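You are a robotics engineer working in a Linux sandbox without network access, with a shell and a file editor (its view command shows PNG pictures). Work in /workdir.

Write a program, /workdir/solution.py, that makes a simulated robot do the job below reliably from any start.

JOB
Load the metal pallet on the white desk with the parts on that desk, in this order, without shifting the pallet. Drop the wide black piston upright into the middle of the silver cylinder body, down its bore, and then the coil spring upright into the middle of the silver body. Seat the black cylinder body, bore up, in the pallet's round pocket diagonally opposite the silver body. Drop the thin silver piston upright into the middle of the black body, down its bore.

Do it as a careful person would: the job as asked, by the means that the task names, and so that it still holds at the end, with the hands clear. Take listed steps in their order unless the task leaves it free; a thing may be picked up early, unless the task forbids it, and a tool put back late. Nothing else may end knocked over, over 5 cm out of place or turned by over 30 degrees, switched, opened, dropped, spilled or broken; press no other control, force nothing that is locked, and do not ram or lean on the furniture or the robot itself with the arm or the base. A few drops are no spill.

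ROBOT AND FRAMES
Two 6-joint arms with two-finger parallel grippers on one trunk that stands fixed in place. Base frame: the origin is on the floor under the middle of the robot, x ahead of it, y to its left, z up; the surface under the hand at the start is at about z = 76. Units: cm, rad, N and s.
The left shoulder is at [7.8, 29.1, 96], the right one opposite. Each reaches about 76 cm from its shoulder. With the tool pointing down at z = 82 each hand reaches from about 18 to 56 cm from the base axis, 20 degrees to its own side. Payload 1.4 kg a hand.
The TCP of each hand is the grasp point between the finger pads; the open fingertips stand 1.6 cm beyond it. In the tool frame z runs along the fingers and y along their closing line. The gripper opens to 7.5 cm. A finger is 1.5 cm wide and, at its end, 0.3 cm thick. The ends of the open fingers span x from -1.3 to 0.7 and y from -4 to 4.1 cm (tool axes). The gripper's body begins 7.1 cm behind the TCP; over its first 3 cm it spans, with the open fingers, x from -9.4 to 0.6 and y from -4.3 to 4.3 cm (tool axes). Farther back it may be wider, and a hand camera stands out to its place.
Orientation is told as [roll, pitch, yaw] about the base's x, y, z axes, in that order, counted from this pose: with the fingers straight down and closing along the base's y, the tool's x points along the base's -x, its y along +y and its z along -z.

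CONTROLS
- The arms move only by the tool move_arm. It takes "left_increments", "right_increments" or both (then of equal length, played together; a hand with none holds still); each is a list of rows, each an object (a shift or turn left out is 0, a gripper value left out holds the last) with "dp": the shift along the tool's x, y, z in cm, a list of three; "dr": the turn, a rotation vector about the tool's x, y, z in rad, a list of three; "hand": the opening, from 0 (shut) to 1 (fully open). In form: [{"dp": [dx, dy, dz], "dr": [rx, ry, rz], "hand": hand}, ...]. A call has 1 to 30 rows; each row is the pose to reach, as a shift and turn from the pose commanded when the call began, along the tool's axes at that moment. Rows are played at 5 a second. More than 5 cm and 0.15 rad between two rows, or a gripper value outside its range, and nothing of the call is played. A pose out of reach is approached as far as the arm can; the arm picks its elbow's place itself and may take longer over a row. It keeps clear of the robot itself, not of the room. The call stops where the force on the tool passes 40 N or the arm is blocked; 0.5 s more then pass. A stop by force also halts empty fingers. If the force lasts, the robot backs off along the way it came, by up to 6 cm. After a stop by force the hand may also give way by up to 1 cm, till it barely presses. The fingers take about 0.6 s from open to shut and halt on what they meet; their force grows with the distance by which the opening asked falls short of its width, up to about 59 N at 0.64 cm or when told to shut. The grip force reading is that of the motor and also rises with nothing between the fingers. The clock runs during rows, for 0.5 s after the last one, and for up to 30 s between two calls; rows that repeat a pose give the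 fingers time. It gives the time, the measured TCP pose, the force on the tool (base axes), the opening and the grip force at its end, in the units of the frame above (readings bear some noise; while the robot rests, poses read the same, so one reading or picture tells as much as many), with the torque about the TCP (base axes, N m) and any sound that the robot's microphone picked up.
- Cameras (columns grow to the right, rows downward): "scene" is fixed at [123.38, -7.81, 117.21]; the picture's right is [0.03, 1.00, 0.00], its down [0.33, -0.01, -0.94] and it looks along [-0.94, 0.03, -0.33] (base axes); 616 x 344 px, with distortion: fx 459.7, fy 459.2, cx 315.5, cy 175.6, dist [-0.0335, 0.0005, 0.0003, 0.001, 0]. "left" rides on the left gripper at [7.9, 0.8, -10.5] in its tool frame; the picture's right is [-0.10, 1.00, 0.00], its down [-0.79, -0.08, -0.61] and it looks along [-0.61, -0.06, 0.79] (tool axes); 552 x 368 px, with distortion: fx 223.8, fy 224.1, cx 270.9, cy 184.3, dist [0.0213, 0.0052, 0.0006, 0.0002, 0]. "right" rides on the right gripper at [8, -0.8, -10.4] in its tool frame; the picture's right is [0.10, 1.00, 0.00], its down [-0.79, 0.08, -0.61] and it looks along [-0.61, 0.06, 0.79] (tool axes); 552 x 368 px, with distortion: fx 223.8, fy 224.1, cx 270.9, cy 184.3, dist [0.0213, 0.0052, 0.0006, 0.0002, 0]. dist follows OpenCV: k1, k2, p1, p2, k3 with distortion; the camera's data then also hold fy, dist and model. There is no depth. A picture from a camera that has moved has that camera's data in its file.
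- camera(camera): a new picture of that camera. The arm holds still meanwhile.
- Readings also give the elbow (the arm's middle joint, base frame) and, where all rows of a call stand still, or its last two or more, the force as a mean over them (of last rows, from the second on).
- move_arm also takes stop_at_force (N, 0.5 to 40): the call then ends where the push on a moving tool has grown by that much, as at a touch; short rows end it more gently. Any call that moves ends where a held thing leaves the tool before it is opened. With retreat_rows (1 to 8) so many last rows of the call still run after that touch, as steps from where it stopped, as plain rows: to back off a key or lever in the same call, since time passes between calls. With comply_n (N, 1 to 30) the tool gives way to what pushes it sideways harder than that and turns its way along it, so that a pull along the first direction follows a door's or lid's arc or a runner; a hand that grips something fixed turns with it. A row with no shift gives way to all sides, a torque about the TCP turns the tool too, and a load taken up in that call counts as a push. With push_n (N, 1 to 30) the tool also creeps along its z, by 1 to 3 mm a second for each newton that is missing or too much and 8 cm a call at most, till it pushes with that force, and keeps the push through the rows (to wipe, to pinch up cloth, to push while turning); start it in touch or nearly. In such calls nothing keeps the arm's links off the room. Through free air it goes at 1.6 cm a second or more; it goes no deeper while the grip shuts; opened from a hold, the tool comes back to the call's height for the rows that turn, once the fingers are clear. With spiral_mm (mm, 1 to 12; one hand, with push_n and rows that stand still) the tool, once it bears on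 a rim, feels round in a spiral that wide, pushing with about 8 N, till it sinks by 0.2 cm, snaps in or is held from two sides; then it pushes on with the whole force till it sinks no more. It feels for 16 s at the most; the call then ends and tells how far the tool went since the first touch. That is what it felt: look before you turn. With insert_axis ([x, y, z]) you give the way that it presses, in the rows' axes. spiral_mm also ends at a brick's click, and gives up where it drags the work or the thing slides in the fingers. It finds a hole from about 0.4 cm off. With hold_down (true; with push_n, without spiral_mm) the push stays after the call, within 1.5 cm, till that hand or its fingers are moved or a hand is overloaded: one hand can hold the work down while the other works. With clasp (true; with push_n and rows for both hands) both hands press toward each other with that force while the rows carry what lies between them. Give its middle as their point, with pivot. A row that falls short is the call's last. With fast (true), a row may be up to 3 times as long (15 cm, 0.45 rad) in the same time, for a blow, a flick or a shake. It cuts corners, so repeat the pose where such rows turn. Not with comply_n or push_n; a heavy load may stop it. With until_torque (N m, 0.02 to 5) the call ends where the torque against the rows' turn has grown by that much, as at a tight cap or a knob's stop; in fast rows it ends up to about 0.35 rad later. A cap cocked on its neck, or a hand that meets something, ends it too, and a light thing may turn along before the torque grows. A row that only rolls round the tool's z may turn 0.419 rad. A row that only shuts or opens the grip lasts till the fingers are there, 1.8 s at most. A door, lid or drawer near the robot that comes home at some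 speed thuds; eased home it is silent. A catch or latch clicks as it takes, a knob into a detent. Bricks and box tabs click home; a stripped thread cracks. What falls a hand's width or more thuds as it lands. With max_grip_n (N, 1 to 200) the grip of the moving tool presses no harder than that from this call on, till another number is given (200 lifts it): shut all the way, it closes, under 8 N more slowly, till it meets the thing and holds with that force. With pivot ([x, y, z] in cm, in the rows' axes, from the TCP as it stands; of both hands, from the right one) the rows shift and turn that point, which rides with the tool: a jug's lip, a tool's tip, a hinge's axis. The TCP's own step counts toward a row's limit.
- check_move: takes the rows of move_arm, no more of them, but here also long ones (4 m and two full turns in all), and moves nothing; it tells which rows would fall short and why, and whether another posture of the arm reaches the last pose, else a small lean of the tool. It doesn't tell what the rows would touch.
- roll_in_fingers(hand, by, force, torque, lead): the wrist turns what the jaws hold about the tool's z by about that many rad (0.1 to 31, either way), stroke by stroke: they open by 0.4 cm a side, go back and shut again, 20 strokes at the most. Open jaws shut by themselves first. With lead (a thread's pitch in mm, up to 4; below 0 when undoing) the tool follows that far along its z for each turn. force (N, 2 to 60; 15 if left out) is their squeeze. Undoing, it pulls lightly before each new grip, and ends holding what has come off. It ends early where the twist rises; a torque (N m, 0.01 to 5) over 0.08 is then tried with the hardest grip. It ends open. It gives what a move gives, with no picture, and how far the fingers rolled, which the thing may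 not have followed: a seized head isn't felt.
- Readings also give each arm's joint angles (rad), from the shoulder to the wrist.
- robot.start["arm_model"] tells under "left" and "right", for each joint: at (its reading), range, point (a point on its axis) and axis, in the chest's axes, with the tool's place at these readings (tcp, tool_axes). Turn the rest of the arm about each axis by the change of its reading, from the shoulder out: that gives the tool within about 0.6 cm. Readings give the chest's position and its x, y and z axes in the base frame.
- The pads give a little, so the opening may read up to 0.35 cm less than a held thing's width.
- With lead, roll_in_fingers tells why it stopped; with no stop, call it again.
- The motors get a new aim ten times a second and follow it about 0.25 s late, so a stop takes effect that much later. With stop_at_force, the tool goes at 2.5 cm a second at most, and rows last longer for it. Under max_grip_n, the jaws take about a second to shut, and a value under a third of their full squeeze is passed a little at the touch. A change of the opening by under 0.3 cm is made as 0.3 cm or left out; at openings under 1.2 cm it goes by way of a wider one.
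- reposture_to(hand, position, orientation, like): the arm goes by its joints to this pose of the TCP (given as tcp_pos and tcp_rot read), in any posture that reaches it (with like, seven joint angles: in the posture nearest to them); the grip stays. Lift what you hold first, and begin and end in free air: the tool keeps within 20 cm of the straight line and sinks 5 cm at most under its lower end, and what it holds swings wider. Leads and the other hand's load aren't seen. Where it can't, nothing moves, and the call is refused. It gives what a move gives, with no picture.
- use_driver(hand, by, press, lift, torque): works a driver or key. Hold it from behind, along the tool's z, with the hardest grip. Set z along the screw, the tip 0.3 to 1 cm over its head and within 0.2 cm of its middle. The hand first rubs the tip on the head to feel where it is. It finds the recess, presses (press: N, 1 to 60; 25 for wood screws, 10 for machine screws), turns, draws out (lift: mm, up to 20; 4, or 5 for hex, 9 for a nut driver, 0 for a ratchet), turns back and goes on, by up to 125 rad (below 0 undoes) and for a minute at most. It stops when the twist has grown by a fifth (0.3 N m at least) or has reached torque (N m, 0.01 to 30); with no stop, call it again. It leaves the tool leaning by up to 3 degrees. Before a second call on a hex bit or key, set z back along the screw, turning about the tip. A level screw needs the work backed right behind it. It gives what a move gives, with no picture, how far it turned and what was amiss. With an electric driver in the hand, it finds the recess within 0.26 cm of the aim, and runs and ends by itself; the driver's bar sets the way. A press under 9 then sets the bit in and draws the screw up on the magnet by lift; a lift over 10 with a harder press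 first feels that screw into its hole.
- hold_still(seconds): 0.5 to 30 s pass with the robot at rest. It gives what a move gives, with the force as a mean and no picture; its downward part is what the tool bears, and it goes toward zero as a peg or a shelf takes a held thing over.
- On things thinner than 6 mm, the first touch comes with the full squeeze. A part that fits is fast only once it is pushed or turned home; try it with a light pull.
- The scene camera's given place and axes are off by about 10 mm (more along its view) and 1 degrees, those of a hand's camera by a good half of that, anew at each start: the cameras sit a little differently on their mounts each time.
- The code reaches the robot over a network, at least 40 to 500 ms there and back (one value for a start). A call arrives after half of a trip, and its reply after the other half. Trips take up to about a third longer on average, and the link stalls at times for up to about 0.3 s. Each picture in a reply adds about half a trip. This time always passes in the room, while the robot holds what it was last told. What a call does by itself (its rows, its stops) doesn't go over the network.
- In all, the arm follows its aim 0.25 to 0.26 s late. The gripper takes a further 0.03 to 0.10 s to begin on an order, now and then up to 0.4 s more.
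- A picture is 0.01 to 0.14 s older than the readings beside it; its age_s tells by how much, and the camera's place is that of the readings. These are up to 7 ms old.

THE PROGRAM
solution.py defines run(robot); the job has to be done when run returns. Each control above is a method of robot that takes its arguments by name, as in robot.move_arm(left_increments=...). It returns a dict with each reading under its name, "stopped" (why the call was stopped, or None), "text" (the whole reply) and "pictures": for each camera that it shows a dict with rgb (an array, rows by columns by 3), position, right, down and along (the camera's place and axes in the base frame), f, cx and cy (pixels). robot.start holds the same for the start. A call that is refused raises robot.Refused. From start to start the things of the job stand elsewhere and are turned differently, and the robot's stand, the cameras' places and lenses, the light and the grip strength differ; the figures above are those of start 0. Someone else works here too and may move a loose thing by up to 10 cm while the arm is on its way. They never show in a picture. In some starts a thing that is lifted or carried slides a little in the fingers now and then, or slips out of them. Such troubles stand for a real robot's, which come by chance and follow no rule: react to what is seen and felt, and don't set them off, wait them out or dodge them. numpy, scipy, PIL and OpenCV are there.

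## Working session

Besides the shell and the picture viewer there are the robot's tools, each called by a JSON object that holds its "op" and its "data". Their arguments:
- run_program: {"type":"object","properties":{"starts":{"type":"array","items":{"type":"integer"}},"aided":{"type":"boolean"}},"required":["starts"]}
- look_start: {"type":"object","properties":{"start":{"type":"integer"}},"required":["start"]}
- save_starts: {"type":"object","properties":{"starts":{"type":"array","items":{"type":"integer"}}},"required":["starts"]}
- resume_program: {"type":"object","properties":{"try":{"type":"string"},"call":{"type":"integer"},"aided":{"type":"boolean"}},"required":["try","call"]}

Start 0 reads:
t: 0.0
left_tcp_pos: [29.99, 14.98, 98.58]
left_tcp_rot: [0.004, -0.007, -0.002]
left_contact_force: [0.3, 0.0, -0.1]
left_ft_torque: [-0.03, -0.01, 0.0]
left_gripper_width: 7.5
left_grasp_force: 0.1
left_joint angles: [0.49, 0.183, 0.0, 1.602, 1.353, 1.578, 0.489]
left_elbow: [12.0, 26.82, 122.01]
right_tcp_pos: [27.44, -44.5, 98.24]
right_tcp_rot: [-0.012, 0.0, -0.003]
right_contact_force: [0.0, 0.6, 0.3]
right_ft_torque: [-0.04, -0.05, -0.02]
right_gripper_width: 7.5
right_grasp_force: 0.1
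right_joint angles: [-0.506, 0.086, 0.0, 1.726, 1.323, 1.581, -0.503]
right_elbow: [9.7, -32.12, 122.31]
chest position: [0.0, 0.01, 96.0]
chest axes: [[1.0, 0.0, 0.0], [0.0, 1.0, 0.0], [0.0, 0.0, 1.0]]
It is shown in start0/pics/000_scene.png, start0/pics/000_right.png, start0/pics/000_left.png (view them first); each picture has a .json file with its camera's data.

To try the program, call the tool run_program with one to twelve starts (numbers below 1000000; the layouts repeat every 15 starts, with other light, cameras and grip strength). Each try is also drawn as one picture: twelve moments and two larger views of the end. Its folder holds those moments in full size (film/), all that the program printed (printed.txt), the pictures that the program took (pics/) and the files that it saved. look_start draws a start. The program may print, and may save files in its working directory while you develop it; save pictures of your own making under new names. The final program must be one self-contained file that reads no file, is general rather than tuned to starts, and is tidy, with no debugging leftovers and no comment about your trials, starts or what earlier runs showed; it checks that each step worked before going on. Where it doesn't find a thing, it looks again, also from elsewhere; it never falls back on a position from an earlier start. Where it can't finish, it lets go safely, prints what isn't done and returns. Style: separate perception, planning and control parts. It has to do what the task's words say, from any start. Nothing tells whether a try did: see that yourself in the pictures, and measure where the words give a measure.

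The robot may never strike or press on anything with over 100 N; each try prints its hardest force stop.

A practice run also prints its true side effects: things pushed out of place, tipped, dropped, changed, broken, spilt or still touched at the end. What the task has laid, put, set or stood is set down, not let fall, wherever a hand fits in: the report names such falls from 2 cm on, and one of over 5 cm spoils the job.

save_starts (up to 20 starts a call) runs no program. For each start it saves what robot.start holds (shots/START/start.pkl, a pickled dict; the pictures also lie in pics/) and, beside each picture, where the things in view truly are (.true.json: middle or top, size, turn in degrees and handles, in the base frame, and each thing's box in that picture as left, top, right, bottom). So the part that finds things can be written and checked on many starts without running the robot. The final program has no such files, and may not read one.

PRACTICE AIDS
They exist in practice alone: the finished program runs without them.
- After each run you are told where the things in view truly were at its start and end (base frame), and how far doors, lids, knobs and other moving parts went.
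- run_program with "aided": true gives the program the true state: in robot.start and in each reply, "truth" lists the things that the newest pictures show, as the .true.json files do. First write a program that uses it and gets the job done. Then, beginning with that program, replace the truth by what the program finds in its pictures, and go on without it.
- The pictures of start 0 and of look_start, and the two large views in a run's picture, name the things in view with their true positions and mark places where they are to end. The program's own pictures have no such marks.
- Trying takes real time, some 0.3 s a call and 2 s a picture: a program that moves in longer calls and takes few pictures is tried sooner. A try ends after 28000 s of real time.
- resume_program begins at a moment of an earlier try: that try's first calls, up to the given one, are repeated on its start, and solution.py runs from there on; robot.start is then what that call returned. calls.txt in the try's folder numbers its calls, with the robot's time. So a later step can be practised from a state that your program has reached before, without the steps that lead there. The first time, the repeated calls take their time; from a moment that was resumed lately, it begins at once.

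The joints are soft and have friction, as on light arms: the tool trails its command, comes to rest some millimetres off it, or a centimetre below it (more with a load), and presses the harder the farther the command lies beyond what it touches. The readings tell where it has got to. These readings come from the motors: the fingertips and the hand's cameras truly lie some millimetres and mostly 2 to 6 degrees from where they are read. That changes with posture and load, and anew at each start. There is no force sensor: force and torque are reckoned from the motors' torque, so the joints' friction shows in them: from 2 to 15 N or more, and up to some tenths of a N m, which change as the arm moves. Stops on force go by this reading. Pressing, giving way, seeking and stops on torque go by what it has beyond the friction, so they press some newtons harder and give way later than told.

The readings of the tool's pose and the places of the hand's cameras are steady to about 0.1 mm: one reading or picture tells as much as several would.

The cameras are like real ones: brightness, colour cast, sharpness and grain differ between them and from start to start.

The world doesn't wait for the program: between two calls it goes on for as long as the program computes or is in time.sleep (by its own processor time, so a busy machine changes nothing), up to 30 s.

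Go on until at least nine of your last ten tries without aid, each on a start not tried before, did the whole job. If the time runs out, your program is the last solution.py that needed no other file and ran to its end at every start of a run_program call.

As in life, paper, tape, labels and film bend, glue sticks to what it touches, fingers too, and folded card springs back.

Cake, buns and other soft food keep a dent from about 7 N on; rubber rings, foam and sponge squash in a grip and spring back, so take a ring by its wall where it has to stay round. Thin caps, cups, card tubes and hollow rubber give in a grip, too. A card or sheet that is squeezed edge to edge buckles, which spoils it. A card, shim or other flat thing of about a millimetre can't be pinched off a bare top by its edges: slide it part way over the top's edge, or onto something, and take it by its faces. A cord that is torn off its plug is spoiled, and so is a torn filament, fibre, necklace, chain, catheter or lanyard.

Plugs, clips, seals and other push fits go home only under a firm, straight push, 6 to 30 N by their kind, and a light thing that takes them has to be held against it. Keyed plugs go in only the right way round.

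```bash
cd /workdir; ls -laR . | head -50; cat start0/pics/*.json; nproc; free -g; python3 -c "import cv2, numpy, scipy; print(cv2.__version__, numpy.__version__, scipy.__version__)"; pip list 2>/dev/null
```

```text
.:
total 16
drwxr-xr-x  4 agent agent 4096 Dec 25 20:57 .
drwxr-xr-x 22 root  root  4096 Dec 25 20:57 ..
drwxr-xr-x  2 agent agent 4096 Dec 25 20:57 pics
drwxr-xr-x  3 agent agent 4096 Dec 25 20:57 start0

./pics:
total 8
drwxr-xr-x 2 agent agent 4096 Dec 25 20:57 .
drwxr-xr-x 4 agent agent 4096 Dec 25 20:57 ..

./start0:
total 12
drwxr-xr-x 3 agent agent 4096 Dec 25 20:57 .
drwxr-xr-x 4 agent agent 4096 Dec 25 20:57 ..
drwxr-xr-x 2 agent agent 4096 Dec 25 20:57 pics

./start0/pics:
total 924
drwxr-xr-x 2 agent agent   4096 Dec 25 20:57 .
drwxr-xr-x 3 agent agent   4096 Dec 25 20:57 ..
-rw-r--r-- 1 agent agent    272 Jan  1  1970 000_left.json
-rw-r--r-- 1 agent agent 324089 Jan  1  1970 000_left.png
-rw-r--r-- 1 agent agent    273 Jan  1  1970 000_right.json
-rw-r--r-- 1 agent agent 300812 Jan  1  1970 000_right.png
-rw-r--r-- 1 agent agent    272 Jan  1  1970 000_scene.json
-rw-r--r-- 1 agent agent 291875 Jan  1  1970 000_scene.png
{"position": [22.0, 15.68, 109.01], "right": [0.0989, 0.9951, 0.0037], "down": [0.7832, -0.0801, 0.6167], "along": [0.614, -0.0581, -0.7872], "f": 223.8, "cx": 270.9, "cy": 184.3, "fy": 224.1, "dist": [0.0213, 0.0052, 0.0006, 0.0002, 0], "model": "radial", "age_s": 0.037}{"position": [19.31, -45.17, 108.56], "right": [-0.0935, 0.9956, -0.0113], "down": [0.7874, 0.0809, 0.611], "along": [0.6092, 0.0482, -0.7915], "f": 223.8, "cx": 270.9, "cy": 184.3, "fy": 224.1, "dist": [0.0213, 0.0052, 0.0006, 0.0002, 0], "model": "radial", "age_s": 0.04}{"position": [123.38, -7.81, 117.21], "right": [0.0275, 0.9996, 0.0], "down": [0.3345, -0.0092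, -0.9424], "along": [-0.942, 0.0259, -0.3346], "f": 459.7, "cx": 315.5, "cy": 175.6, "fy": 459.2, "dist": [-0.0335, 0.0005, 0.0003, 0.001, 0], "model": "radial", "age_s": 0.033}2
               total        used        free      shared  buff/cache   available
Mem:               3           0           3           0           0           3
Swap:              0           0           0
4.12.0 2.3.5 1.16.1
```

View /workdir/start0/pics/000_scene.png

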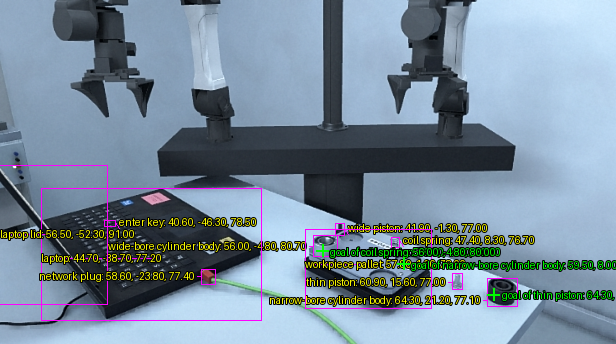

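View /workdir/start0/pics/000_right.png

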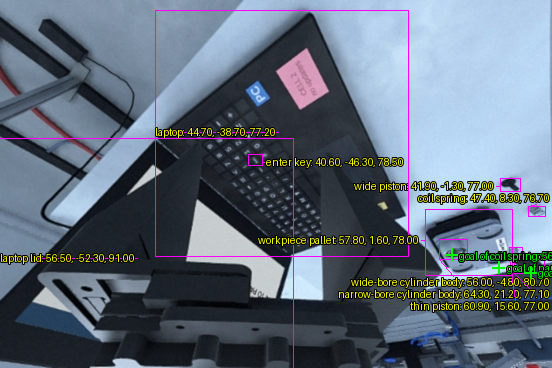

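View /workdir/start0/pics/000_left.png

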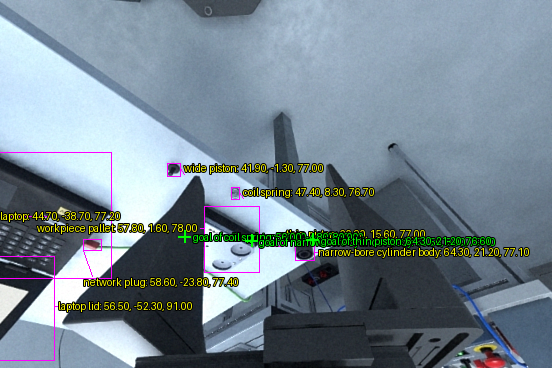

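{"op": "save_starts", "data": {"starts": [0,1,2,3,4,5,6,7,8,9,10,11,12,13,14]}}

```text
shots/0: start.pkl, pics/000_scene.true.json, pics/000_right.true.json, pics/000_left.true.json
shots/1: start.pkl, pics/000_scene.true.json, pics/000_right.true.json, pics/000_left.true.json
shots/2: start.pkl, pics/000_scene.true.json, pics/000_right.true.json, pics/000_left.true.json
shots/3: start.pkl, pics/000_scene.true.json, pics/000_right.true.json, pics/000_left.true.json
shots/4: start.pkl, pics/000_scene.true.json, pics/000_right.true.json, pics/000_left.true.json
shots/5: start.pkl, pics/000_scene.true.json, pics/000_right.true.json, pics/000_left.true.json
shots/6: start.pkl, pics/000_scene.true.json, pics/000_right.true.json, pics/000_left.true.json
shots/7: start.pkl, pics/000_scene.true.json, pics/000_right.true.json, pics/000_left.true.json
shots/8: start.pkl, pics/000_scene.true.json, pics/000_right.true.json, pics/000_left.true.json
shots/9: start.pkl, pics/000_scene.true.json, pics/000_right.true.json, pics/000_left.true.json
shots/10: start.pkl, pics/000_scene.true.json, pics/000_right.true.json, pics/000_left.true.json
shots/11: start.pkl, pics/000_scene.true.json, pics/000_right.true.json, pics/000_left.true.json
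shots/12: start.pkl, pics/000_scene.true.json, pics/000_right.true.json, pics/000_left.true.json
shots/13: start.pkl, pics/000_scene.true.json, pics/000_right.true.json, pics/000_left.true.json
shots/14: start.pkl, pics/000_scene.true.json, pics/000_right.true.json, pics/000_left.true.json
```

```bash
cd /workdir; ls shots/0 shots/0/pics; cat shots/0/pics/000_scene.true.json; echo; python3 -c "
import pickle
s=pickle.load(open('shots/0/start.pkl','rb'))
for k,v in s.items():
    if k=='pictures':
        for c,p in v.items(): print(c,{a:(b.shape if a=='rgb' else b) for a,b in p.items()})
    else: print(k,':',v)
"
```

```text
shots/0:
pics
start.pkl

shots/0/pics:
000_left.json
000_left.png
000_left.true.json
000_right.json
000_right.png
000_right.true.json
000_scene.json
000_scene.png
000_scene.true.json
{"time_s": 0.0, "things": [{"name": "wide piston", "centre": [41.9, -1.3, 77.0], "size": [2.0, 2.0, 2.1], "yaw": -115.0, "tilt": 0, "foot_top_z": [76.0, 78.1], "box": [335, 223, 344, 235]}, {"name": "wide-bore cylinder body", "centre": [56.0, -4.8, 80.7], "size": [4.0, 4.0, 2.5], "yaw": 135.0, "tilt": 0, "foot_top_z": [79.4, 81.9], "box": [313, 235, 337, 256]}, {"name": "coil spring", "centre": [47.4, 8.3, 76.7], "size": [1.5, 1.5, 1.4], "yaw": 86.0, "tilt": 0, "foot_top_z": [76.0, 77.4], "box": [391, 237, 399, 247]}, {"name": "narrow-bore cylinder body", "centre": [64.3, 21.2, 77.1], "size": [4.0, 4.0, 2.2], "yaw": 5.0, "tilt": 0, "foot_top_z": [76.0, 78.2], "box": [487, 278, 517, 306]}, {"name": "pallet 04 front right pocket", "top": [59.5, 8.0, 79.4], "size": [4.1, 4.1], "yaw": 135.0}, {"name": "thin piston", "centre": [60.9, 15.6, 77.0], "size": [1.6, 1.6, 2.1], "yaw": -168.0, "tilt": 0, "foot_top_z": [76.0, 78.1], "box": [452, 273, 462, 289]}, {"name": "enter key",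 "centre": [40.6, -46.3, 78.5], "handles": [[40.6, -46.3, 78.6]], "moves": "slides", "axis": [0.0, 0.0, -1.0], "now": -0.0, "shut_open": [0.0, 0.2], "box": [104, 220, 115, 226]}, {"name": "laptop", "centre": [44.7, -38.7, 77.2], "size": [39.0, 26.8, 2.4], "yaw": -139.0, "tilt": 0, "foot_top_z": [76.0, 78.4], "box": [41, 188, 261, 320]}, {"name": "laptop lid", "centre": [56.5, -52.3, 91.0], "handles": [[59.7, -56.1, 103.2]], "moves": "turns", "axis": [0.75, 0.66, 0.0], "pivot": [53.2, -48.5, 78.9], "now": 112.0, "shut_open": [0.0, 130.0], "box": [-3, 165, 107, 304]}, {"name": "workpiece pallet", "centre": [57.8, 1.6, 78.0], "size": [12.2, 17.6, 4.1], "yaw": 135.0, "tilt": 0, "foot_top_z": [76.0, 80.1], "box": [305, 229, 431, 308]}, {"name": "network plug", "centre": [58.6, -23.8, 77.4], "size": [3.3, 1.2, 1.4], "yaw": -139.0, "tilt": 0, "foot_top_z": [76.7, 78.1], "box": [201, 269, 215, 284]}]}
stopped : None
text : t: 0.0
left_tcp_pos: [29.99, 14.98, 98.58]
left_tcp_rot: [0.004, -0.007, -0.002]
left_contact_force: [0.3, 0.0, -0.1]
left_ft_torque: [-0.03, -0.01, 0.0]
left_gripper_width: 7.5
left_grasp_force: 0.1
left_joint angles: [0.49, 0.183, 0.0, 1.602, 1.353, 1.578, 0.489]
left_elbow: [12.0, 26.82, 122.01]
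right_tcp_pos: [27.44, -44.5, 98.24]
right_tcp_rot: [-0.012, 0.0, -0.003]
right_contact_force: [0.0, 0.6, 0.3]
right_ft_torque: [-0.04, -0.05, -0.02]
right_gripper_width: 7.5
right_grasp_force: 0.1
right_joint angles: [-0.506, 0.086, 0.0, 1.726, 1.323, 1.581, -0.503]
right_elbow: [9.7, -32.12, 122.31]
chest position: [0.0, 0.01, 96.0]
chest axes: [[1.0, 0.0, 0.0], [0.0, 1.0, 0.0], [0.0, 0.0, 1.0]]
t : 0.0
left_tcp_pos : [29.99, 14.98, 98.58]
left_tcp_rot : [0.004, -0.007, -0.002]
left_contact_force : [0.3, 0.0, -0.1]
left_ft_torque : [-0.03, -0.01, 0.0]
left_gripper_width : 7.5
left_grasp_force : 0.1
left_joint angles : [0.49, 0.183, 0.0, 1.602, 1.353, 1.578, 0.489]
left_elbow : [12.0, 26.82, 122.01]
right_tcp_pos : [27.44, -44.5, 98.24]
right_tcp_rot : [-0.012, 0.0, -0.003]
right_contact_force : [0.0, 0.6, 0.3]
right_ft_torque : [-0.04, -0.05, -0.02]
right_gripper_width : 7.5
right_grasp_force : 0.1
right_joint angles : [-0.506, 0.086, 0.0, 1.726, 1.323, 1.581, -0.503]
right_elbow : [9.7, -32.12, 122.31]
chest position : [0.0, 0.01, 96.0]
chest axes : [[1.0, 0.0, 0.0], [0.0, 1.0, 0.0], [0.0, 0.0, 1.0]]
scene {'position': array([123.38,  -7.81, 117.21]), 'right': array([0.0275, 0.9996, 0.    ]), 'down': array([ 0.3345, -0.0092, -0.9424]), 'along': array([-0.942 ,  0.0259, -0.3346]), 'f': 459.7, 'cx': 315.5, 'cy': 175.6, 'fy': 459.2, 'dist': array([-0.0335,  0.0005,  0.0003,  0.001 ,  0.    ]), 'model': 'radial', 'age_s': 0.033, 'rgb': (344, 616, 3)}
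right {'position': array([ 19.31, -45.17, 108.56]), 'right': array([-0.0935,  0.9956, -0.0113]), 'down': array([0.7874, 0.0809, 0.611 ]), 'along': array([ 0.6092,  0.0482, -0.7915]), 'f': 223.8, 'cx': 270.9, 'cy': 184.3, 'fy': 224.1, 'dist': array([0.0213, 0.0052, 0.0006, 0.0002, 0.    ]), 'model': 'radial', 'age_s': 0.04, 'rgb': (368, 552, 3)}
left {'position': array([ 22.  ,  15.68, 109.01]), 'right': array([0.0989, 0.9951, 0.0037]), 'down': array([ 0.7832, -0.0801,  0.6167]), 'along': array([ 0.614 , -0.0581, -0.7872]), 'f': 223.8, 'cx': 270.9, 'cy': 184.3, 'fy': 224.1, 'dist': array([0.0213, 0.0052, 0.0006, 0.0002, 0.    ]), 'model': 'radial', 'age_s': 0.037, 'rgb': (368, 552, 3)}
arm_model : {'left': {'at': [0.49009, 0.18256, 0.0, 1.60151, 1.35315, 1.57708, 0.48834], 'range': [[-2.58309, 3.01942], [-1.53589, 2.05949], [0.0, 0.0], [0.03491, 3.05433], [-1.53589, 1.53589], [0.03491, 3.10669], [-2.05949, 2.05949]], 'point': [[6.0, 30.0, -4.09], [7.76, 29.06, 0.0], [7.76, 29.06, 0.0], [11.99, 26.8, 25.96], [34.24, 14.93, 26.64], [37.75, 13.06, 19.25], [34.29, 14.93, 15.71]], 'axis': [[0.0, 0.0, -1.0], [0.4707, 0.8823, 0.0], [0.0, 0.0, 0.0], [0.4707, 0.8823, 0.0], [0.4707, 0.8823, 0.0], [0.8823, -0.4707, 0.0042], [-0.0067, -0.0036, 1.0]], 'slides': [False, False, False, False, False, False, False], 'tcp': [29.98, 14.98, 2.58], 'tool_axes': [[-1.0, 0.0018, -0.0067], [0.0018, 1.0, 0.0036], [0.0067, 0.0036, -1.0]]}, 'right': {'at': [-0.50615, 0.08604, 0.0, 1.72648, 1.32331, 1.58057, -0.50196], 'range': [[-2.58309, 3.01942], [-1.53589, 2.05949], [0.0, 0.0], [0.03491, 3.05433], [-1.53589, 1.53589], [0.03491, 3.10669], [-2.05949, 2.05949]], 'point': [[6.0, -30.0, -4.09], [7.75, -30.97, 0.0], [7.75, -30.97, 0.0], [9.73, -32.07, 26.3], [31.8, -44.3, 26.26], [35.29, -46.23, 18.89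], [31.83, -44.36, 15.33]], 'axis': [[0.0, 0.0, 1.0], [0.4848, 0.8746, 0.0], [0.0, 0.0, 0.0], [0.4848, 0.8746, 0.0], [0.4848, 0.8746, 0.0], [-0.8746, 0.4848, -0.0059], [0.0004, -0.0114, -0.9999]], 'slides': [False, False, False, False, False, False, False], 'tcp': [27.44, -44.49, 2.23], 'tool_axes': [[-1.0, 0.0042, -0.0004], [0.0042, 0.9999, -0.0114], [0.0004, -0.0114, -0.9999]]}}
```

```bash
cd /workdir; mkdir -p view; python3 -c "
import cv2, numpy as np
for cam in ['scene','left']:
  for g in range(3):
    ims=[cv2.imread(f'shots/{i}/pics/000_{cam}.png') for i in range(g*6,min(15,g*6+6))]
    for i,im in enumerate(ims): cv2.putText(im,str(g*6+i),(5,20),0,0.7,(0,0,255),2)
    while len(ims)<6: ims.append(ims[0]*0)
    cv2.imwrite(f'view/{cam}{g}.png',np.vstack([np.hstack(ims[:3]),np.hstack(ims[3:])]))
"
```

```text
(no output)
```

View /workdir/view/scene0.png

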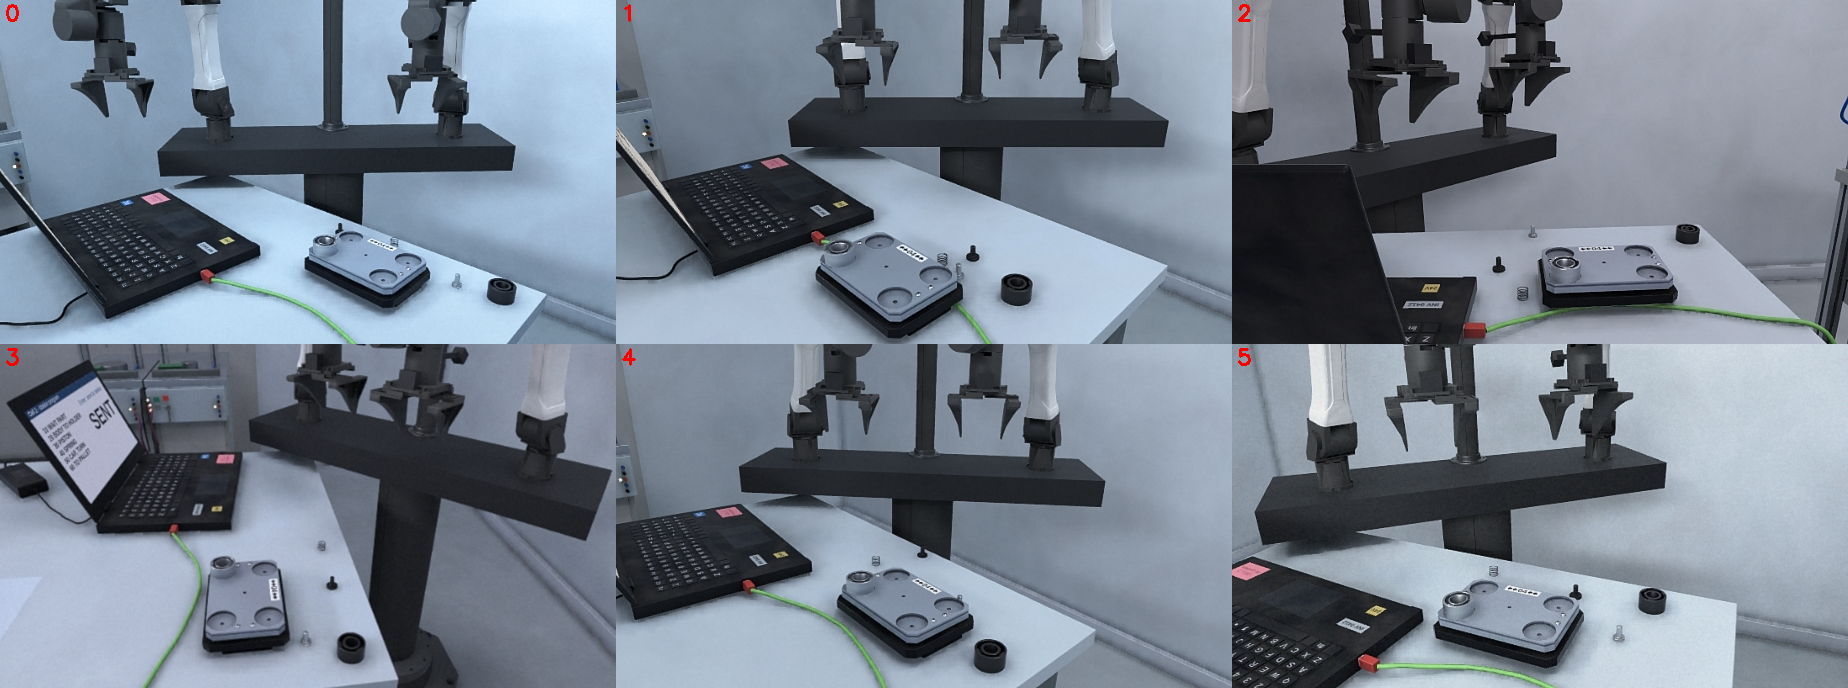

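View /workdir/view/scene1.png

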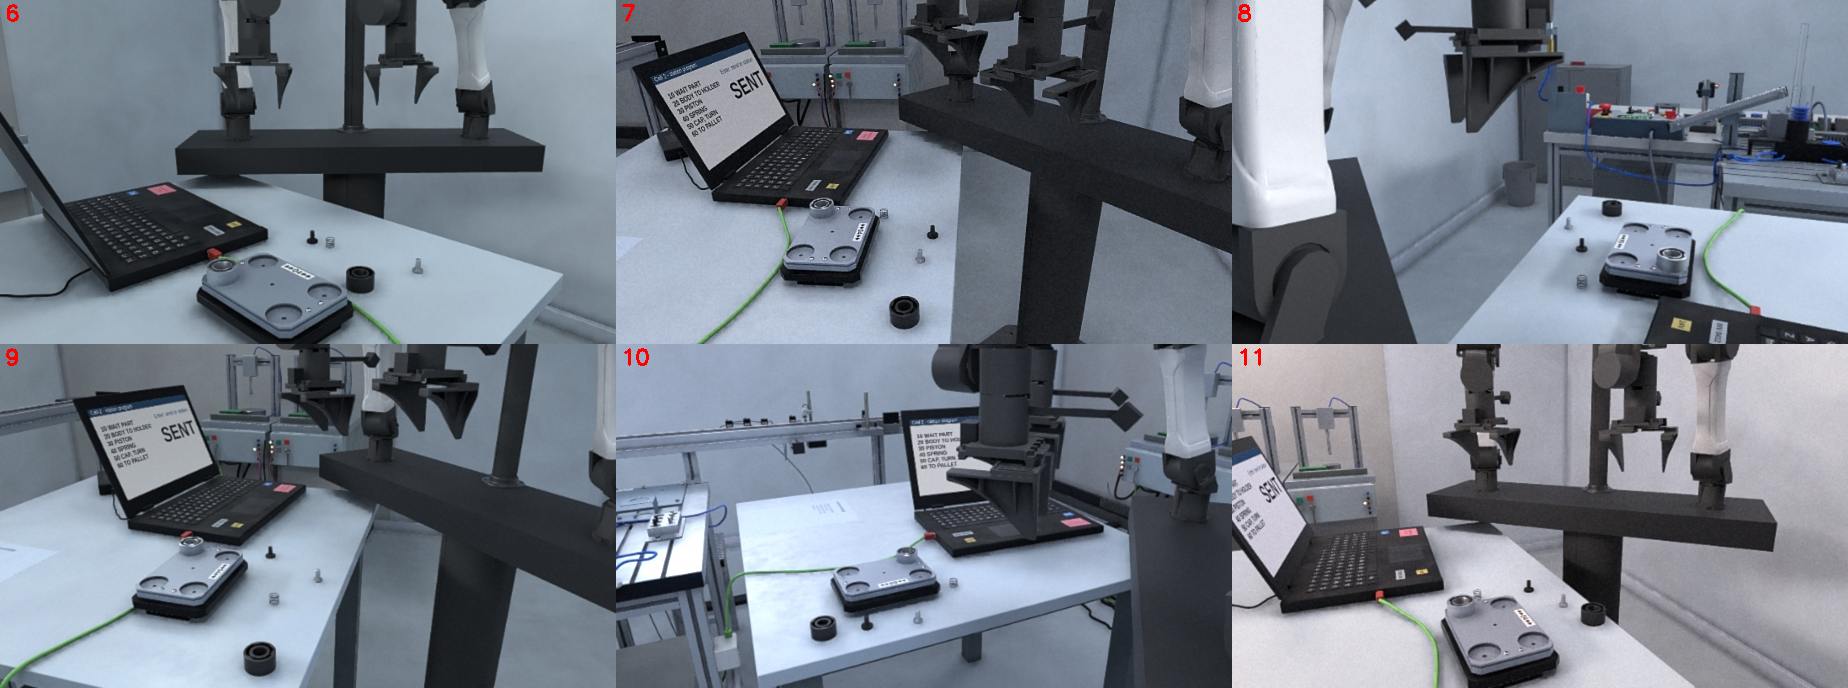

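View /workdir/view/left0.png

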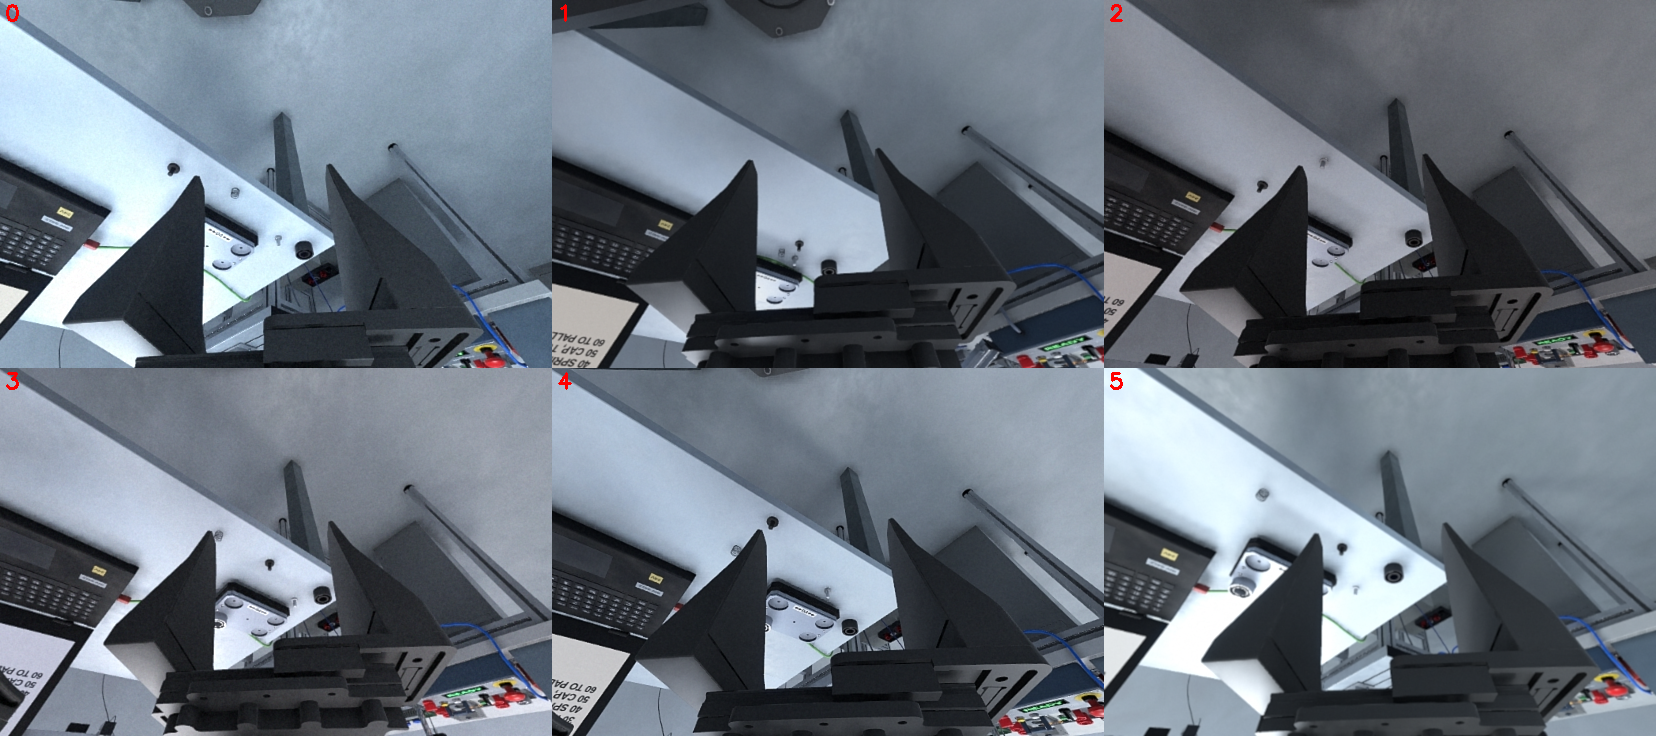

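```bash
cd /workdir; python3 -c "
import json,pickle
for i in range(15):
    d={}
    for c in ['scene','left','right']:
        for t in json.load(open(f'shots/{i}/pics/000_{c}.true.json'))['things']: d[t['name']]=t
    s=pickle.load(open(f'shots/{i}/start.pkl','rb'))
    print(i, s['left_tcp_pos'], s['right_tcp_pos'], s['chest position'], s['pictures']['scene']['position'])
    for k,t in d.items():
        if k in('enter key',): continue
        print('   ',k,t.get('centre',t.get('top')),t.get('size'),t.get('yaw'),t.get('tilt'),t.get('foot_top_z'))
"
```

```text
0 [29.99, 14.98, 98.58] [27.44, -44.5, 98.24] [0.0, 0.01, 96.0] [123.38  -7.81 117.21]
    wide piston [41.9, -1.3, 77.0] [2.0, 2.0, 2.1] -115.0 0 [76.0, 78.1]
    wide-bore cylinder body [56.0, -4.8, 80.7] [4.0, 4.0, 2.5] 135.0 0 [79.4, 81.9]
    coil spring [47.4, 8.3, 76.7] [1.5, 1.5, 1.4] 86.0 0 [76.0, 77.4]
    narrow-bore cylinder body [64.3, 21.2, 77.1] [4.0, 4.0, 2.2] 5.0 0 [76.0, 78.2]
    pallet 04 front right pocket [59.5, 8.0, 79.4] [4.1, 4.1] 135.0 None None
    thin piston [60.9, 15.6, 77.0] [1.6, 1.6, 2.1] -168.0 0 [76.0, 78.1]
    laptop [44.7, -38.7, 77.2] [39.0, 26.8, 2.4] -139.0 0 [76.0, 78.4]
    laptop lid [56.5, -52.3, 91.0] None None None None
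    workpiece pallet [57.8, 1.6, 78.0] [12.2, 17.6, 4.1] 135.0 0 [76.0, 80.1]
    network plug [58.6, -23.8, 77.4] [3.3, 1.2, 1.4] -139.0 0 [76.7, 78.1]
1 [26.57, 6.63, 98.64] [32.78, -21.9, 98.57] [0.0, 0.02, 95.98] [116.84  -8.04 113.64]
    wide piston [58.5, -3.1, 77.0] [2.0, 2.0, 2.1] 90.0 0 [76.0, 78.1]
    wide-bore cylinder body [65.4, -21.2, 80.7] [4.0, 4.0, 2.5] 135.0 0 [79.4, 81.9]
    coil spring [60.1, -7.6, 76.7] [1.5, 1.5, 1.4] -56.0 0 [76.0, 77.4]
    narrow-bore cylinder body [67.7, 2.0, 77.1] [4.0, 4.0, 2.2] 26.0 0 [76.0, 78.2]
    pallet 04 front right pocket [68.9, -8.5, 79.4] [4.1, 4.1] 135.0 None None
    thin piston [63.4, -5.4, 77.0] [1.6, 1.6, 2.1] 41.0 0 [76.0, 78.1]
    laptop [41.2, -42.3, 77.2] [39.0, 26.8, 2.4] -139.0 0 [76.0, 78.4]
    network plug [55.0, -27.3, 77.4] [3.3, 1.2, 1.4] -139.0 0 [76.7, 78.1]
    laptop lid [52.9, -55.8, 91.0] None None None None
    workpiece pallet [67.2, -14.8, 78.0] [12.2, 17.6, 4.1] 135.0 0 [76.0, 80.1]
2 [30.18, 13.82, 98.61] [30.06, -14.17, 98.57] [0.0, -0.02, 96.0] [ 94.2  -52.96 109.  ]
    wide piston [48.2, -9.5, 77.0] [2.0, 2.0, 2.1] -86.0 0 [76.0, 78.1]
    wide-bore cylinder body [61.6, -10.4, 80.7] [4.0, 4.0, 2.5] 135.0 0 [79.4, 81.9]
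    coil spring [56.6, -13.0, 76.7] [1.5, 1.5, 1.4] -137.0 0 [76.0, 77.4]
    narrow-bore cylinder body [65.1, 20.1, 77.1] [4.0, 4.0, 2.2] -157.0 0 [76.0, 78.2]
    pallet 04 front right pocket [65.1, 2.4, 79.4] [4.1, 4.1] 135.0 None None
    thin piston [43.4, 3.5, 77.0] [1.6, 1.6, 2.1] -95.0 0 [76.0, 78.1]
    laptop [44.7, -38.7, 77.2] [39.0, 26.8, 2.4] -139.0 0 [76.0, 78.4]
    network plug [58.6, -23.8, 77.4] [3.3, 1.2, 1.4] -139.0 0 [76.7, 78.1]
    workpiece pallet [63.4, -4.0, 78.0] [12.2, 17.6, 4.1] 135.0 0 [76.0, 80.1]
3 [30.16, 14.14, 98.57] [26.18, -7.91, 98.52] [0.0, -0.0, 96.0] [104.33  43.46 124.01]
    wide piston [53.0, 10.5, 77.0] [2.0, 2.0, 2.1] 14.0 0 [76.0, 78.1]
    wide-bore cylinder body [64.8, -2.8, 80.7] [4.0, 4.0, 2.5] 135.0 0 [79.4, 81.9]
    coil spring [44.6, 2.3, 76.7] [1.5, 1.5, 1.4] 39.0 0 [76.0, 77.4]
    narrow-bore cylinder body [63.8, 21.2, 77.1] [4.0, 4.0, 2.2] -102.0 0 [76.0, 78.2]
    pallet 04 front right pocket [68.3, 10.0, 79.4] [4.1, 4.1] 135.0 None None
    thin piston [65.9, 14.8, 77.0] [1.6, 1.6, 2.1] 122.0 0 [76.0, 78.1]
    laptop [44.7, -38.7, 77.2] [39.0, 26.8, 2.4] -139.0 0 [76.0, 78.4]
    network plug [58.6, -23.8, 77.4] [3.3, 1.2, 1.4] -139.0 0 [76.7, 78.1]
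    workpiece pallet [66.5, 3.6, 78.0] [12.2, 17.6, 4.1] 135.0 0 [76.0, 80.1]
4 [30.67, 12.88, 98.61] [31.11, -12.3, 98.7] [-0.02, -0.01, 95.99] [122.71   5.96 112.12]
    wide piston [41.2, 2.5, 77.0] [2.0, 2.0, 2.1] 174.0 0 [76.0, 78.1]
    wide-bore cylinder body [62.3, -5.3, 80.7] [4.0, 4.0, 2.5] 135.0 0 [79.4, 81.9]
    coil spring [45.8, -5.7, 76.7] [1.5, 1.5, 1.4] 162.0 0 [76.0, 77.4]
    narrow-bore cylinder body [72.6, 12.8, 77.1] [4.0, 4.0, 2.2] -8.0 0 [76.0, 78.2]
    pallet 04 front right pocket [65.8, 7.5, 79.4] [4.1, 4.1] 135.0 None None
    thin piston [59.5, 9.2, 77.0] [1.6, 1.6, 2.1] 47.0 0 [76.0, 78.1]
    laptop [44.7, -38.7, 77.2] [39.0, 26.8, 2.4] -139.0 0 [76.0, 78.4]
    network plug [58.6, -23.8, 77.4] [3.3, 1.2, 1.4] -139.0 0 [76.7, 78.1]
    workpiece pallet [64.1, 1.1, 78.0] [12.2, 17.6, 4.1] 135.0 0 [76.0, 80.1]
5 [31.13, 11.9, 98.6] [30.25, -13.79, 98.6] [-0.01, -0.0, 96.0] [104.86 -24.18 113.14]
    wide piston [48.9, 3.4, 77.0] [2.0, 2.0, 2.1] -74.0 0 [76.0, 78.1]
    wide-bore cylinder body [52.3, -15.3, 80.7] [4.0, 4.0, 2.5] 135.0 0 [79.4, 81.9]
    coil spring [36.9, -6.2, 76.7] [1.5, 1.5, 1.4] -111.0 0 [76.0, 77.4]
    narrow-bore cylinder body [56.1, 12.5, 77.1] [4.0, 4.0, 2.2] 17.0 0 [76.0, 78.2]
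    pallet 04 front right pocket [55.8, -2.5, 79.4] [4.1, 4.1] 135.0 None None
    thin piston [61.0, 4.0, 77.0] [1.6, 1.6, 2.1] -153.0 0 [76.0, 78.1]
    workpiece pallet [54.0, -8.9, 78.0] [12.2, 17.6, 4.1] 135.0 0 [76.0, 80.1]
    network plug [55.0, -27.3, 77.4] [3.3, 1.2, 1.4] -139.0 0 [76.7, 78.1]
    laptop [41.2, -42.3, 77.2] [39.0, 26.8, 2.4] -139.0 0 [76.0, 78.4]
6 [26.99, 4.53, 98.65] [32.8, -21.78, 98.57] [0.0, 0.02, 95.99] [118.73 -12.66 108.47]
    wide piston [47.7, -11.9, 77.0] [2.0, 2.0, 2.1] 0.0 0 [76.0, 78.1]
    wide-bore cylinder body [67.6, -23.4, 80.7] [4.0, 4.0, 2.5] 135.0 0 [79.4, 81.9]
    coil spring [49.5, -8.9, 76.7] [1.5, 1.5, 1.4] 132.0 0 [76.0, 77.4]
    narrow-bore cylinder body [62.9, -5.4, 77.1] [4.0, 4.0, 2.2] -28.0 0 [76.0, 78.2]
    pallet 04 front right pocket [71.1, -10.6, 79.4] [4.1, 4.1] 135.0 None None
    thin piston [58.8, 3.7, 77.0] [1.6, 1.6, 2.1] 60.0 0 [76.0, 78.1]
    laptop [41.2, -42.3, 77.2] [39.0, 26.8, 2.4] -139.0 0 [76.0, 78.4]
    network plug [55.0, -27.3, 77.4] [3.3, 1.2, 1.4] -139.0 0 [76.7, 78.1]
    laptop lid [52.9, -55.8, 91.0] None None None None
    workpiece pallet [69.4, -17.0, 78.0] [12.2, 17.6, 4.1] 135.0 0 [76.0, 80.1]
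7 [30.03, 14.53, 98.59] [25.28, -9.98, 101.55] [0.01, -0.02, 95.99] [ 86.89  53.03 119.44]
    wide piston [43.0, 2.1, 77.0] [2.0, 2.0, 2.1] 40.0 0 [76.0, 78.1]
    wide-bore cylinder body [56.4, -11.2, 80.7] [4.0, 4.0, 2.5] 135.0 0 [79.4, 81.9]
    coil spring [45.6, -8.7, 76.7] [1.5, 1.5, 1.4] 126.0 0 [76.0, 77.4]
    narrow-bore cylinder body [58.6, 14.8, 77.1] [4.0, 4.0, 2.2] -115.0 0 [76.0, 78.2]
    pallet 04 front right pocket [59.9, 1.6, 79.4] [4.1, 4.1] 135.0 None None
    thin piston [49.0, 6.2, 77.0] [1.6, 1.6, 2.1] -23.0 0 [76.0, 78.1]
    workpiece pallet [58.1, -4.8, 78.0] [12.2, 17.6, 4.1] 135.0 0 [76.0, 80.1]
    laptop [44.7, -38.7, 77.2] [39.0, 26.8, 2.4] -139.0 0 [76.0, 78.4]
    network plug [58.6, -23.8, 77.4] [3.3, 1.2, 1.4] -139.0 0 [76.7, 78.1]
8 [31.56, 10.56, 98.69] [25.18, -10.26, 102.01] [0.01, -0.01, 96.01] [ 11.82 -61.19 109.92]
    wide piston [47.0, 0.5, 77.0] [2.0, 2.0, 2.1] 24.0 0 [76.0, 78.1]
    wide-bore cylinder body [51.2, -16.4, 80.7] [4.0, 4.0, 2.5] 135.0 0 [79.4, 81.9]
    coil spring [41.3, -9.6, 76.7] [1.5, 1.5, 1.4] 58.0 0 [76.0, 77.4]
    narrow-bore cylinder body [60.5, 12.2, 77.1] [4.0, 4.0, 2.2] -106.0 0 [76.0, 78.2]
    pallet 04 front right pocket [54.7, -3.6, 79.4] [4.1, 4.1] 135.0 None None
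    thin piston [49.4, 9.5, 77.0] [1.6, 1.6, 2.1] 64.0 0 [76.0, 78.1]
    workpiece pallet [53.0, -10.0, 78.0] [12.2, 17.6, 4.1] 135.0 0 [76.0, 80.1]
    network plug [55.0, -27.3, 77.4] [3.3, 1.2, 1.4] -139.0 0 [76.7, 78.1]
    laptop [41.2, -42.3, 77.2] [39.0, 26.8, 2.4] -139.0 0 [76.0, 78.4]
9 [25.65, 9.07, 101.86] [30.87, -13.58, 98.95] [0.01, -0.01, 95.99] [ 80.11  62.68 112.37]
    wide piston [47.0, -9.5, 77.0] [2.0, 2.0, 2.1] 102.0 0 [76.0, 78.1]
    wide-bore cylinder body [61.5, -10.2, 80.7] [4.0, 4.0, 2.5] 135.0 0 [79.4, 81.9]
    coil spring [53.6, 5.8, 76.7] [1.5, 1.5, 1.4] -68.0 0 [76.0, 77.4]
    narrow-bore cylinder body [61.7, 18.5, 77.1] [4.0, 4.0, 2.2] -41.0 0 [76.0, 78.2]
    pallet 04 front right pocket [64.9, 2.6, 79.4] [4.1, 4.1] 135.0 None None
    thin piston [44.1, 2.9, 77.0] [1.6, 1.6, 2.1] -51.0 0 [76.0, 78.1]
    laptop [44.7, -38.7, 77.2] [39.0, 26.8, 2.4] -139.0 0 [76.0, 78.4]
    network plug [58.6, -23.8, 77.4] [3.3, 1.2, 1.4] -139.0 0 [76.7, 78.1]
    workpiece pallet [63.2, -3.8, 78.0] [12.2, 17.6, 4.1] 135.0 0 [76.0, 80.1]
10 [29.8, 15.04, 98.56] [30.97, -12.43, 98.62] [0.01, 0.01, 95.99] [ 20.9   67.24 117.06]
    wide piston [55.3, 12.9, 77.0] [2.0, 2.0, 2.1] 56.0 0 [76.0, 78.1]
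    wide-bore cylinder body [56.0, -4.7, 80.7] [4.0, 4.0, 2.5] 135.0 0 [79.4, 81.9]
    coil spring [46.7, -4.9, 76.7] [1.5, 1.5, 1.4] -177.0 0 [76.0, 77.4]
    narrow-bore cylinder body [60.7, 17.0, 77.1] [4.0, 4.0, 2.2] -174.0 0 [76.0, 78.2]
    pallet 04 front right pocket [59.4, 8.1, 79.4] [4.1, 4.1] 135.0 None None
    thin piston [48.3, 8.6, 77.0] [1.6, 1.6, 2.1] -97.0 0 [76.0, 78.1]
    workpiece pallet [57.7, 1.7, 78.0] [12.2, 17.6, 4.1] 135.0 0 [76.0, 80.1]
    laptop [44.7, -38.7, 77.2] [39.0, 26.8, 2.4] -139.0 0 [76.0, 78.4]
    network plug [58.6, -23.8, 77.4] [3.3, 1.2, 1.4] -139.0 0 [76.7, 78.1]
11 [29.26, 15.97, 98.6] [29.88, -14.68, 98.61] [0.0, -0.01, 95.99] [112.15  26.02 109.6 ]
    wide piston [44.8, -1.3, 77.0] [2.0, 2.0, 2.1] 113.0 0 [76.0, 78.1]
    wide-bore cylinder body [63.0, -4.6, 80.7] [4.0, 4.0, 2.5] 135.0 0 [79.4, 81.9]
    coil spring [51.0, -8.7, 76.7] [1.5, 1.5, 1.4] 156.0 0 [76.0, 77.4]
    narrow-bore cylinder body [51.7, 12.7, 77.1] [4.0, 4.0, 2.2] 43.0 0 [76.0, 78.2]
    pallet 04 front right pocket [66.5, 8.2, 79.4] [4.1, 4.1] 135.0 None None
    thin piston [48.5, 6.6, 77.0] [1.6, 1.6, 2.1] -47.0 0 [76.0, 78.1]
    laptop [44.7, -38.7, 77.2] [39.0, 26.8, 2.4] -139.0 0 [76.0, 78.4]
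    network plug [58.6, -23.8, 77.4] [3.3, 1.2, 1.4] -139.0 0 [76.7, 78.1]
    workpiece pallet [64.8, 1.8, 78.0] [12.2, 17.6, 4.1] 135.0 0 [76.0, 80.1]
12 [33.67, 20.76, 98.62] [26.3, -7.59, 98.58] [-0.01, 0.01, 96.01] [106.29 -36.77 113.  ]
    wide piston [46.2, -0.4, 77.0] [2.0, 2.0, 2.1] 52.0 0 [76.0, 78.1]
    wide-bore cylinder body [60.6, -2.2, 80.7] [4.0, 4.0, 2.5] 135.0 0 [79.4, 81.9]
    coil spring [48.5, 3.7, 76.7] [1.5, 1.5, 1.4] -99.0 0 [76.0, 77.4]
    narrow-bore cylinder body [70.9, 16.6, 77.1] [4.0, 4.0, 2.2] 50.0 0 [76.0, 78.2]
    pallet 04 front right pocket [64.0, 10.6, 79.4] [4.1, 4.1] 135.0 None None
    thin piston [65.8, 21.5, 77.0] [1.6, 1.6, 2.1] 160.0 0 [76.0, 78.1]
    workpiece pallet [62.3, 4.2, 78.0] [12.2, 17.6, 4.1] 135.0 0 [76.0, 80.1]
    laptop [48.2, -35.2, 77.2] [39.0, 26.8, 2.4] -139.0 0 [76.0, 78.4]
    network plug [62.1, -20.2, 77.4] [3.3, 1.2, 1.4] -139.0 0 [76.7, 78.1]
13 [26.3, 7.75, 101.63] [27.62, -18.8, 103.14] [-0.01, 0.02, 96.0] [ 81.64  52.72 120.17]
    wide piston [39.3, -6.5, 77.0] [2.0, 2.0, 2.1] -22.0 0 [76.0, 78.1]
    wide-bore cylinder body [51.4, -16.2, 80.7] [4.0, 4.0, 2.5] 135.0 0 [79.4, 81.9]
    coil spring [44.3, -6.9, 76.7] [1.5, 1.5, 1.4] 144.0 0 [76.0, 77.4]
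    narrow-bore cylinder body [58.2, 9.7, 77.1] [4.0, 4.0, 2.2] -69.0 0 [76.0, 78.2]
    pallet 04 front right pocket [54.9, -3.4, 79.4] [4.1, 4.1] 135.0 None None
    thin piston [45.9, 2.3, 77.0] [1.6, 1.6, 2.1] 158.0 0 [76.0, 78.1]
    workpiece pallet [53.2, -9.8, 78.0] [12.2, 17.6, 4.1] 135.0 0 [76.0, 80.1]
    laptop [41.2, -42.3, 77.2] [39.0, 26.8, 2.4] -139.0 0 [76.0, 78.4]
    network plug [55.0, -27.3, 77.4] [3.3, 1.2, 1.4] -139.0 0 [76.7, 78.1]
14 [28.73, 16.73, 98.59] [26.35, -6.11, 98.64] [0.01, 0.02, 96.01] [  7.19 -51.37 105.28]
    wide piston [45.7, 6.9, 77.0] [2.0, 2.0, 2.1] 116.0 0 [76.0, 78.1]
    wide-bore cylinder body [60.1, -7.5, 80.7] [4.0, 4.0, 2.5] 135.0 0 [79.4, 81.9]
    coil spring [49.2, 0.3, 76.7] [1.5, 1.5, 1.4] 107.0 0 [76.0, 77.4]
    narrow-bore cylinder body [68.4, 21.8, 77.1] [4.0, 4.0, 2.2] 149.0 0 [76.0, 78.2]
    pallet 04 front right pocket [63.5, 5.3, 79.4] [4.1, 4.1] 135.0 None None
    thin piston [57.7, 18.2, 77.0] [1.6, 1.6, 2.1] -138.0 0 [76.0, 78.1]
    workpiece pallet [61.8, -1.1, 78.0] [12.2, 17.6, 4.1] 135.0 0 [76.0, 80.1]
    laptop [48.2, -35.2, 77.2] [39.0, 26.8, 2.4] -139.0 0 [76.0, 78.4]
    network plug [62.1, -20.2, 77.4] [3.3, 1.2, 1.4] -139.0 0 [76.7, 78.1]
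```

```bash
cd /workdir; python3 -c "
import cv2, numpy as np
a=cv2.imread('shots/1/pics/000_scene.png')[220:344,190:430]
b=cv2.imread('shots/5/pics/000_scene.png')[210:334,195:435]
cv2.imwrite('view/z.png',cv2.resize(np.vstack([a,b]),None,fx=5,fy=5,interpolation=cv2.INTER_CUBIC))
"
```

```text
(no output)
```

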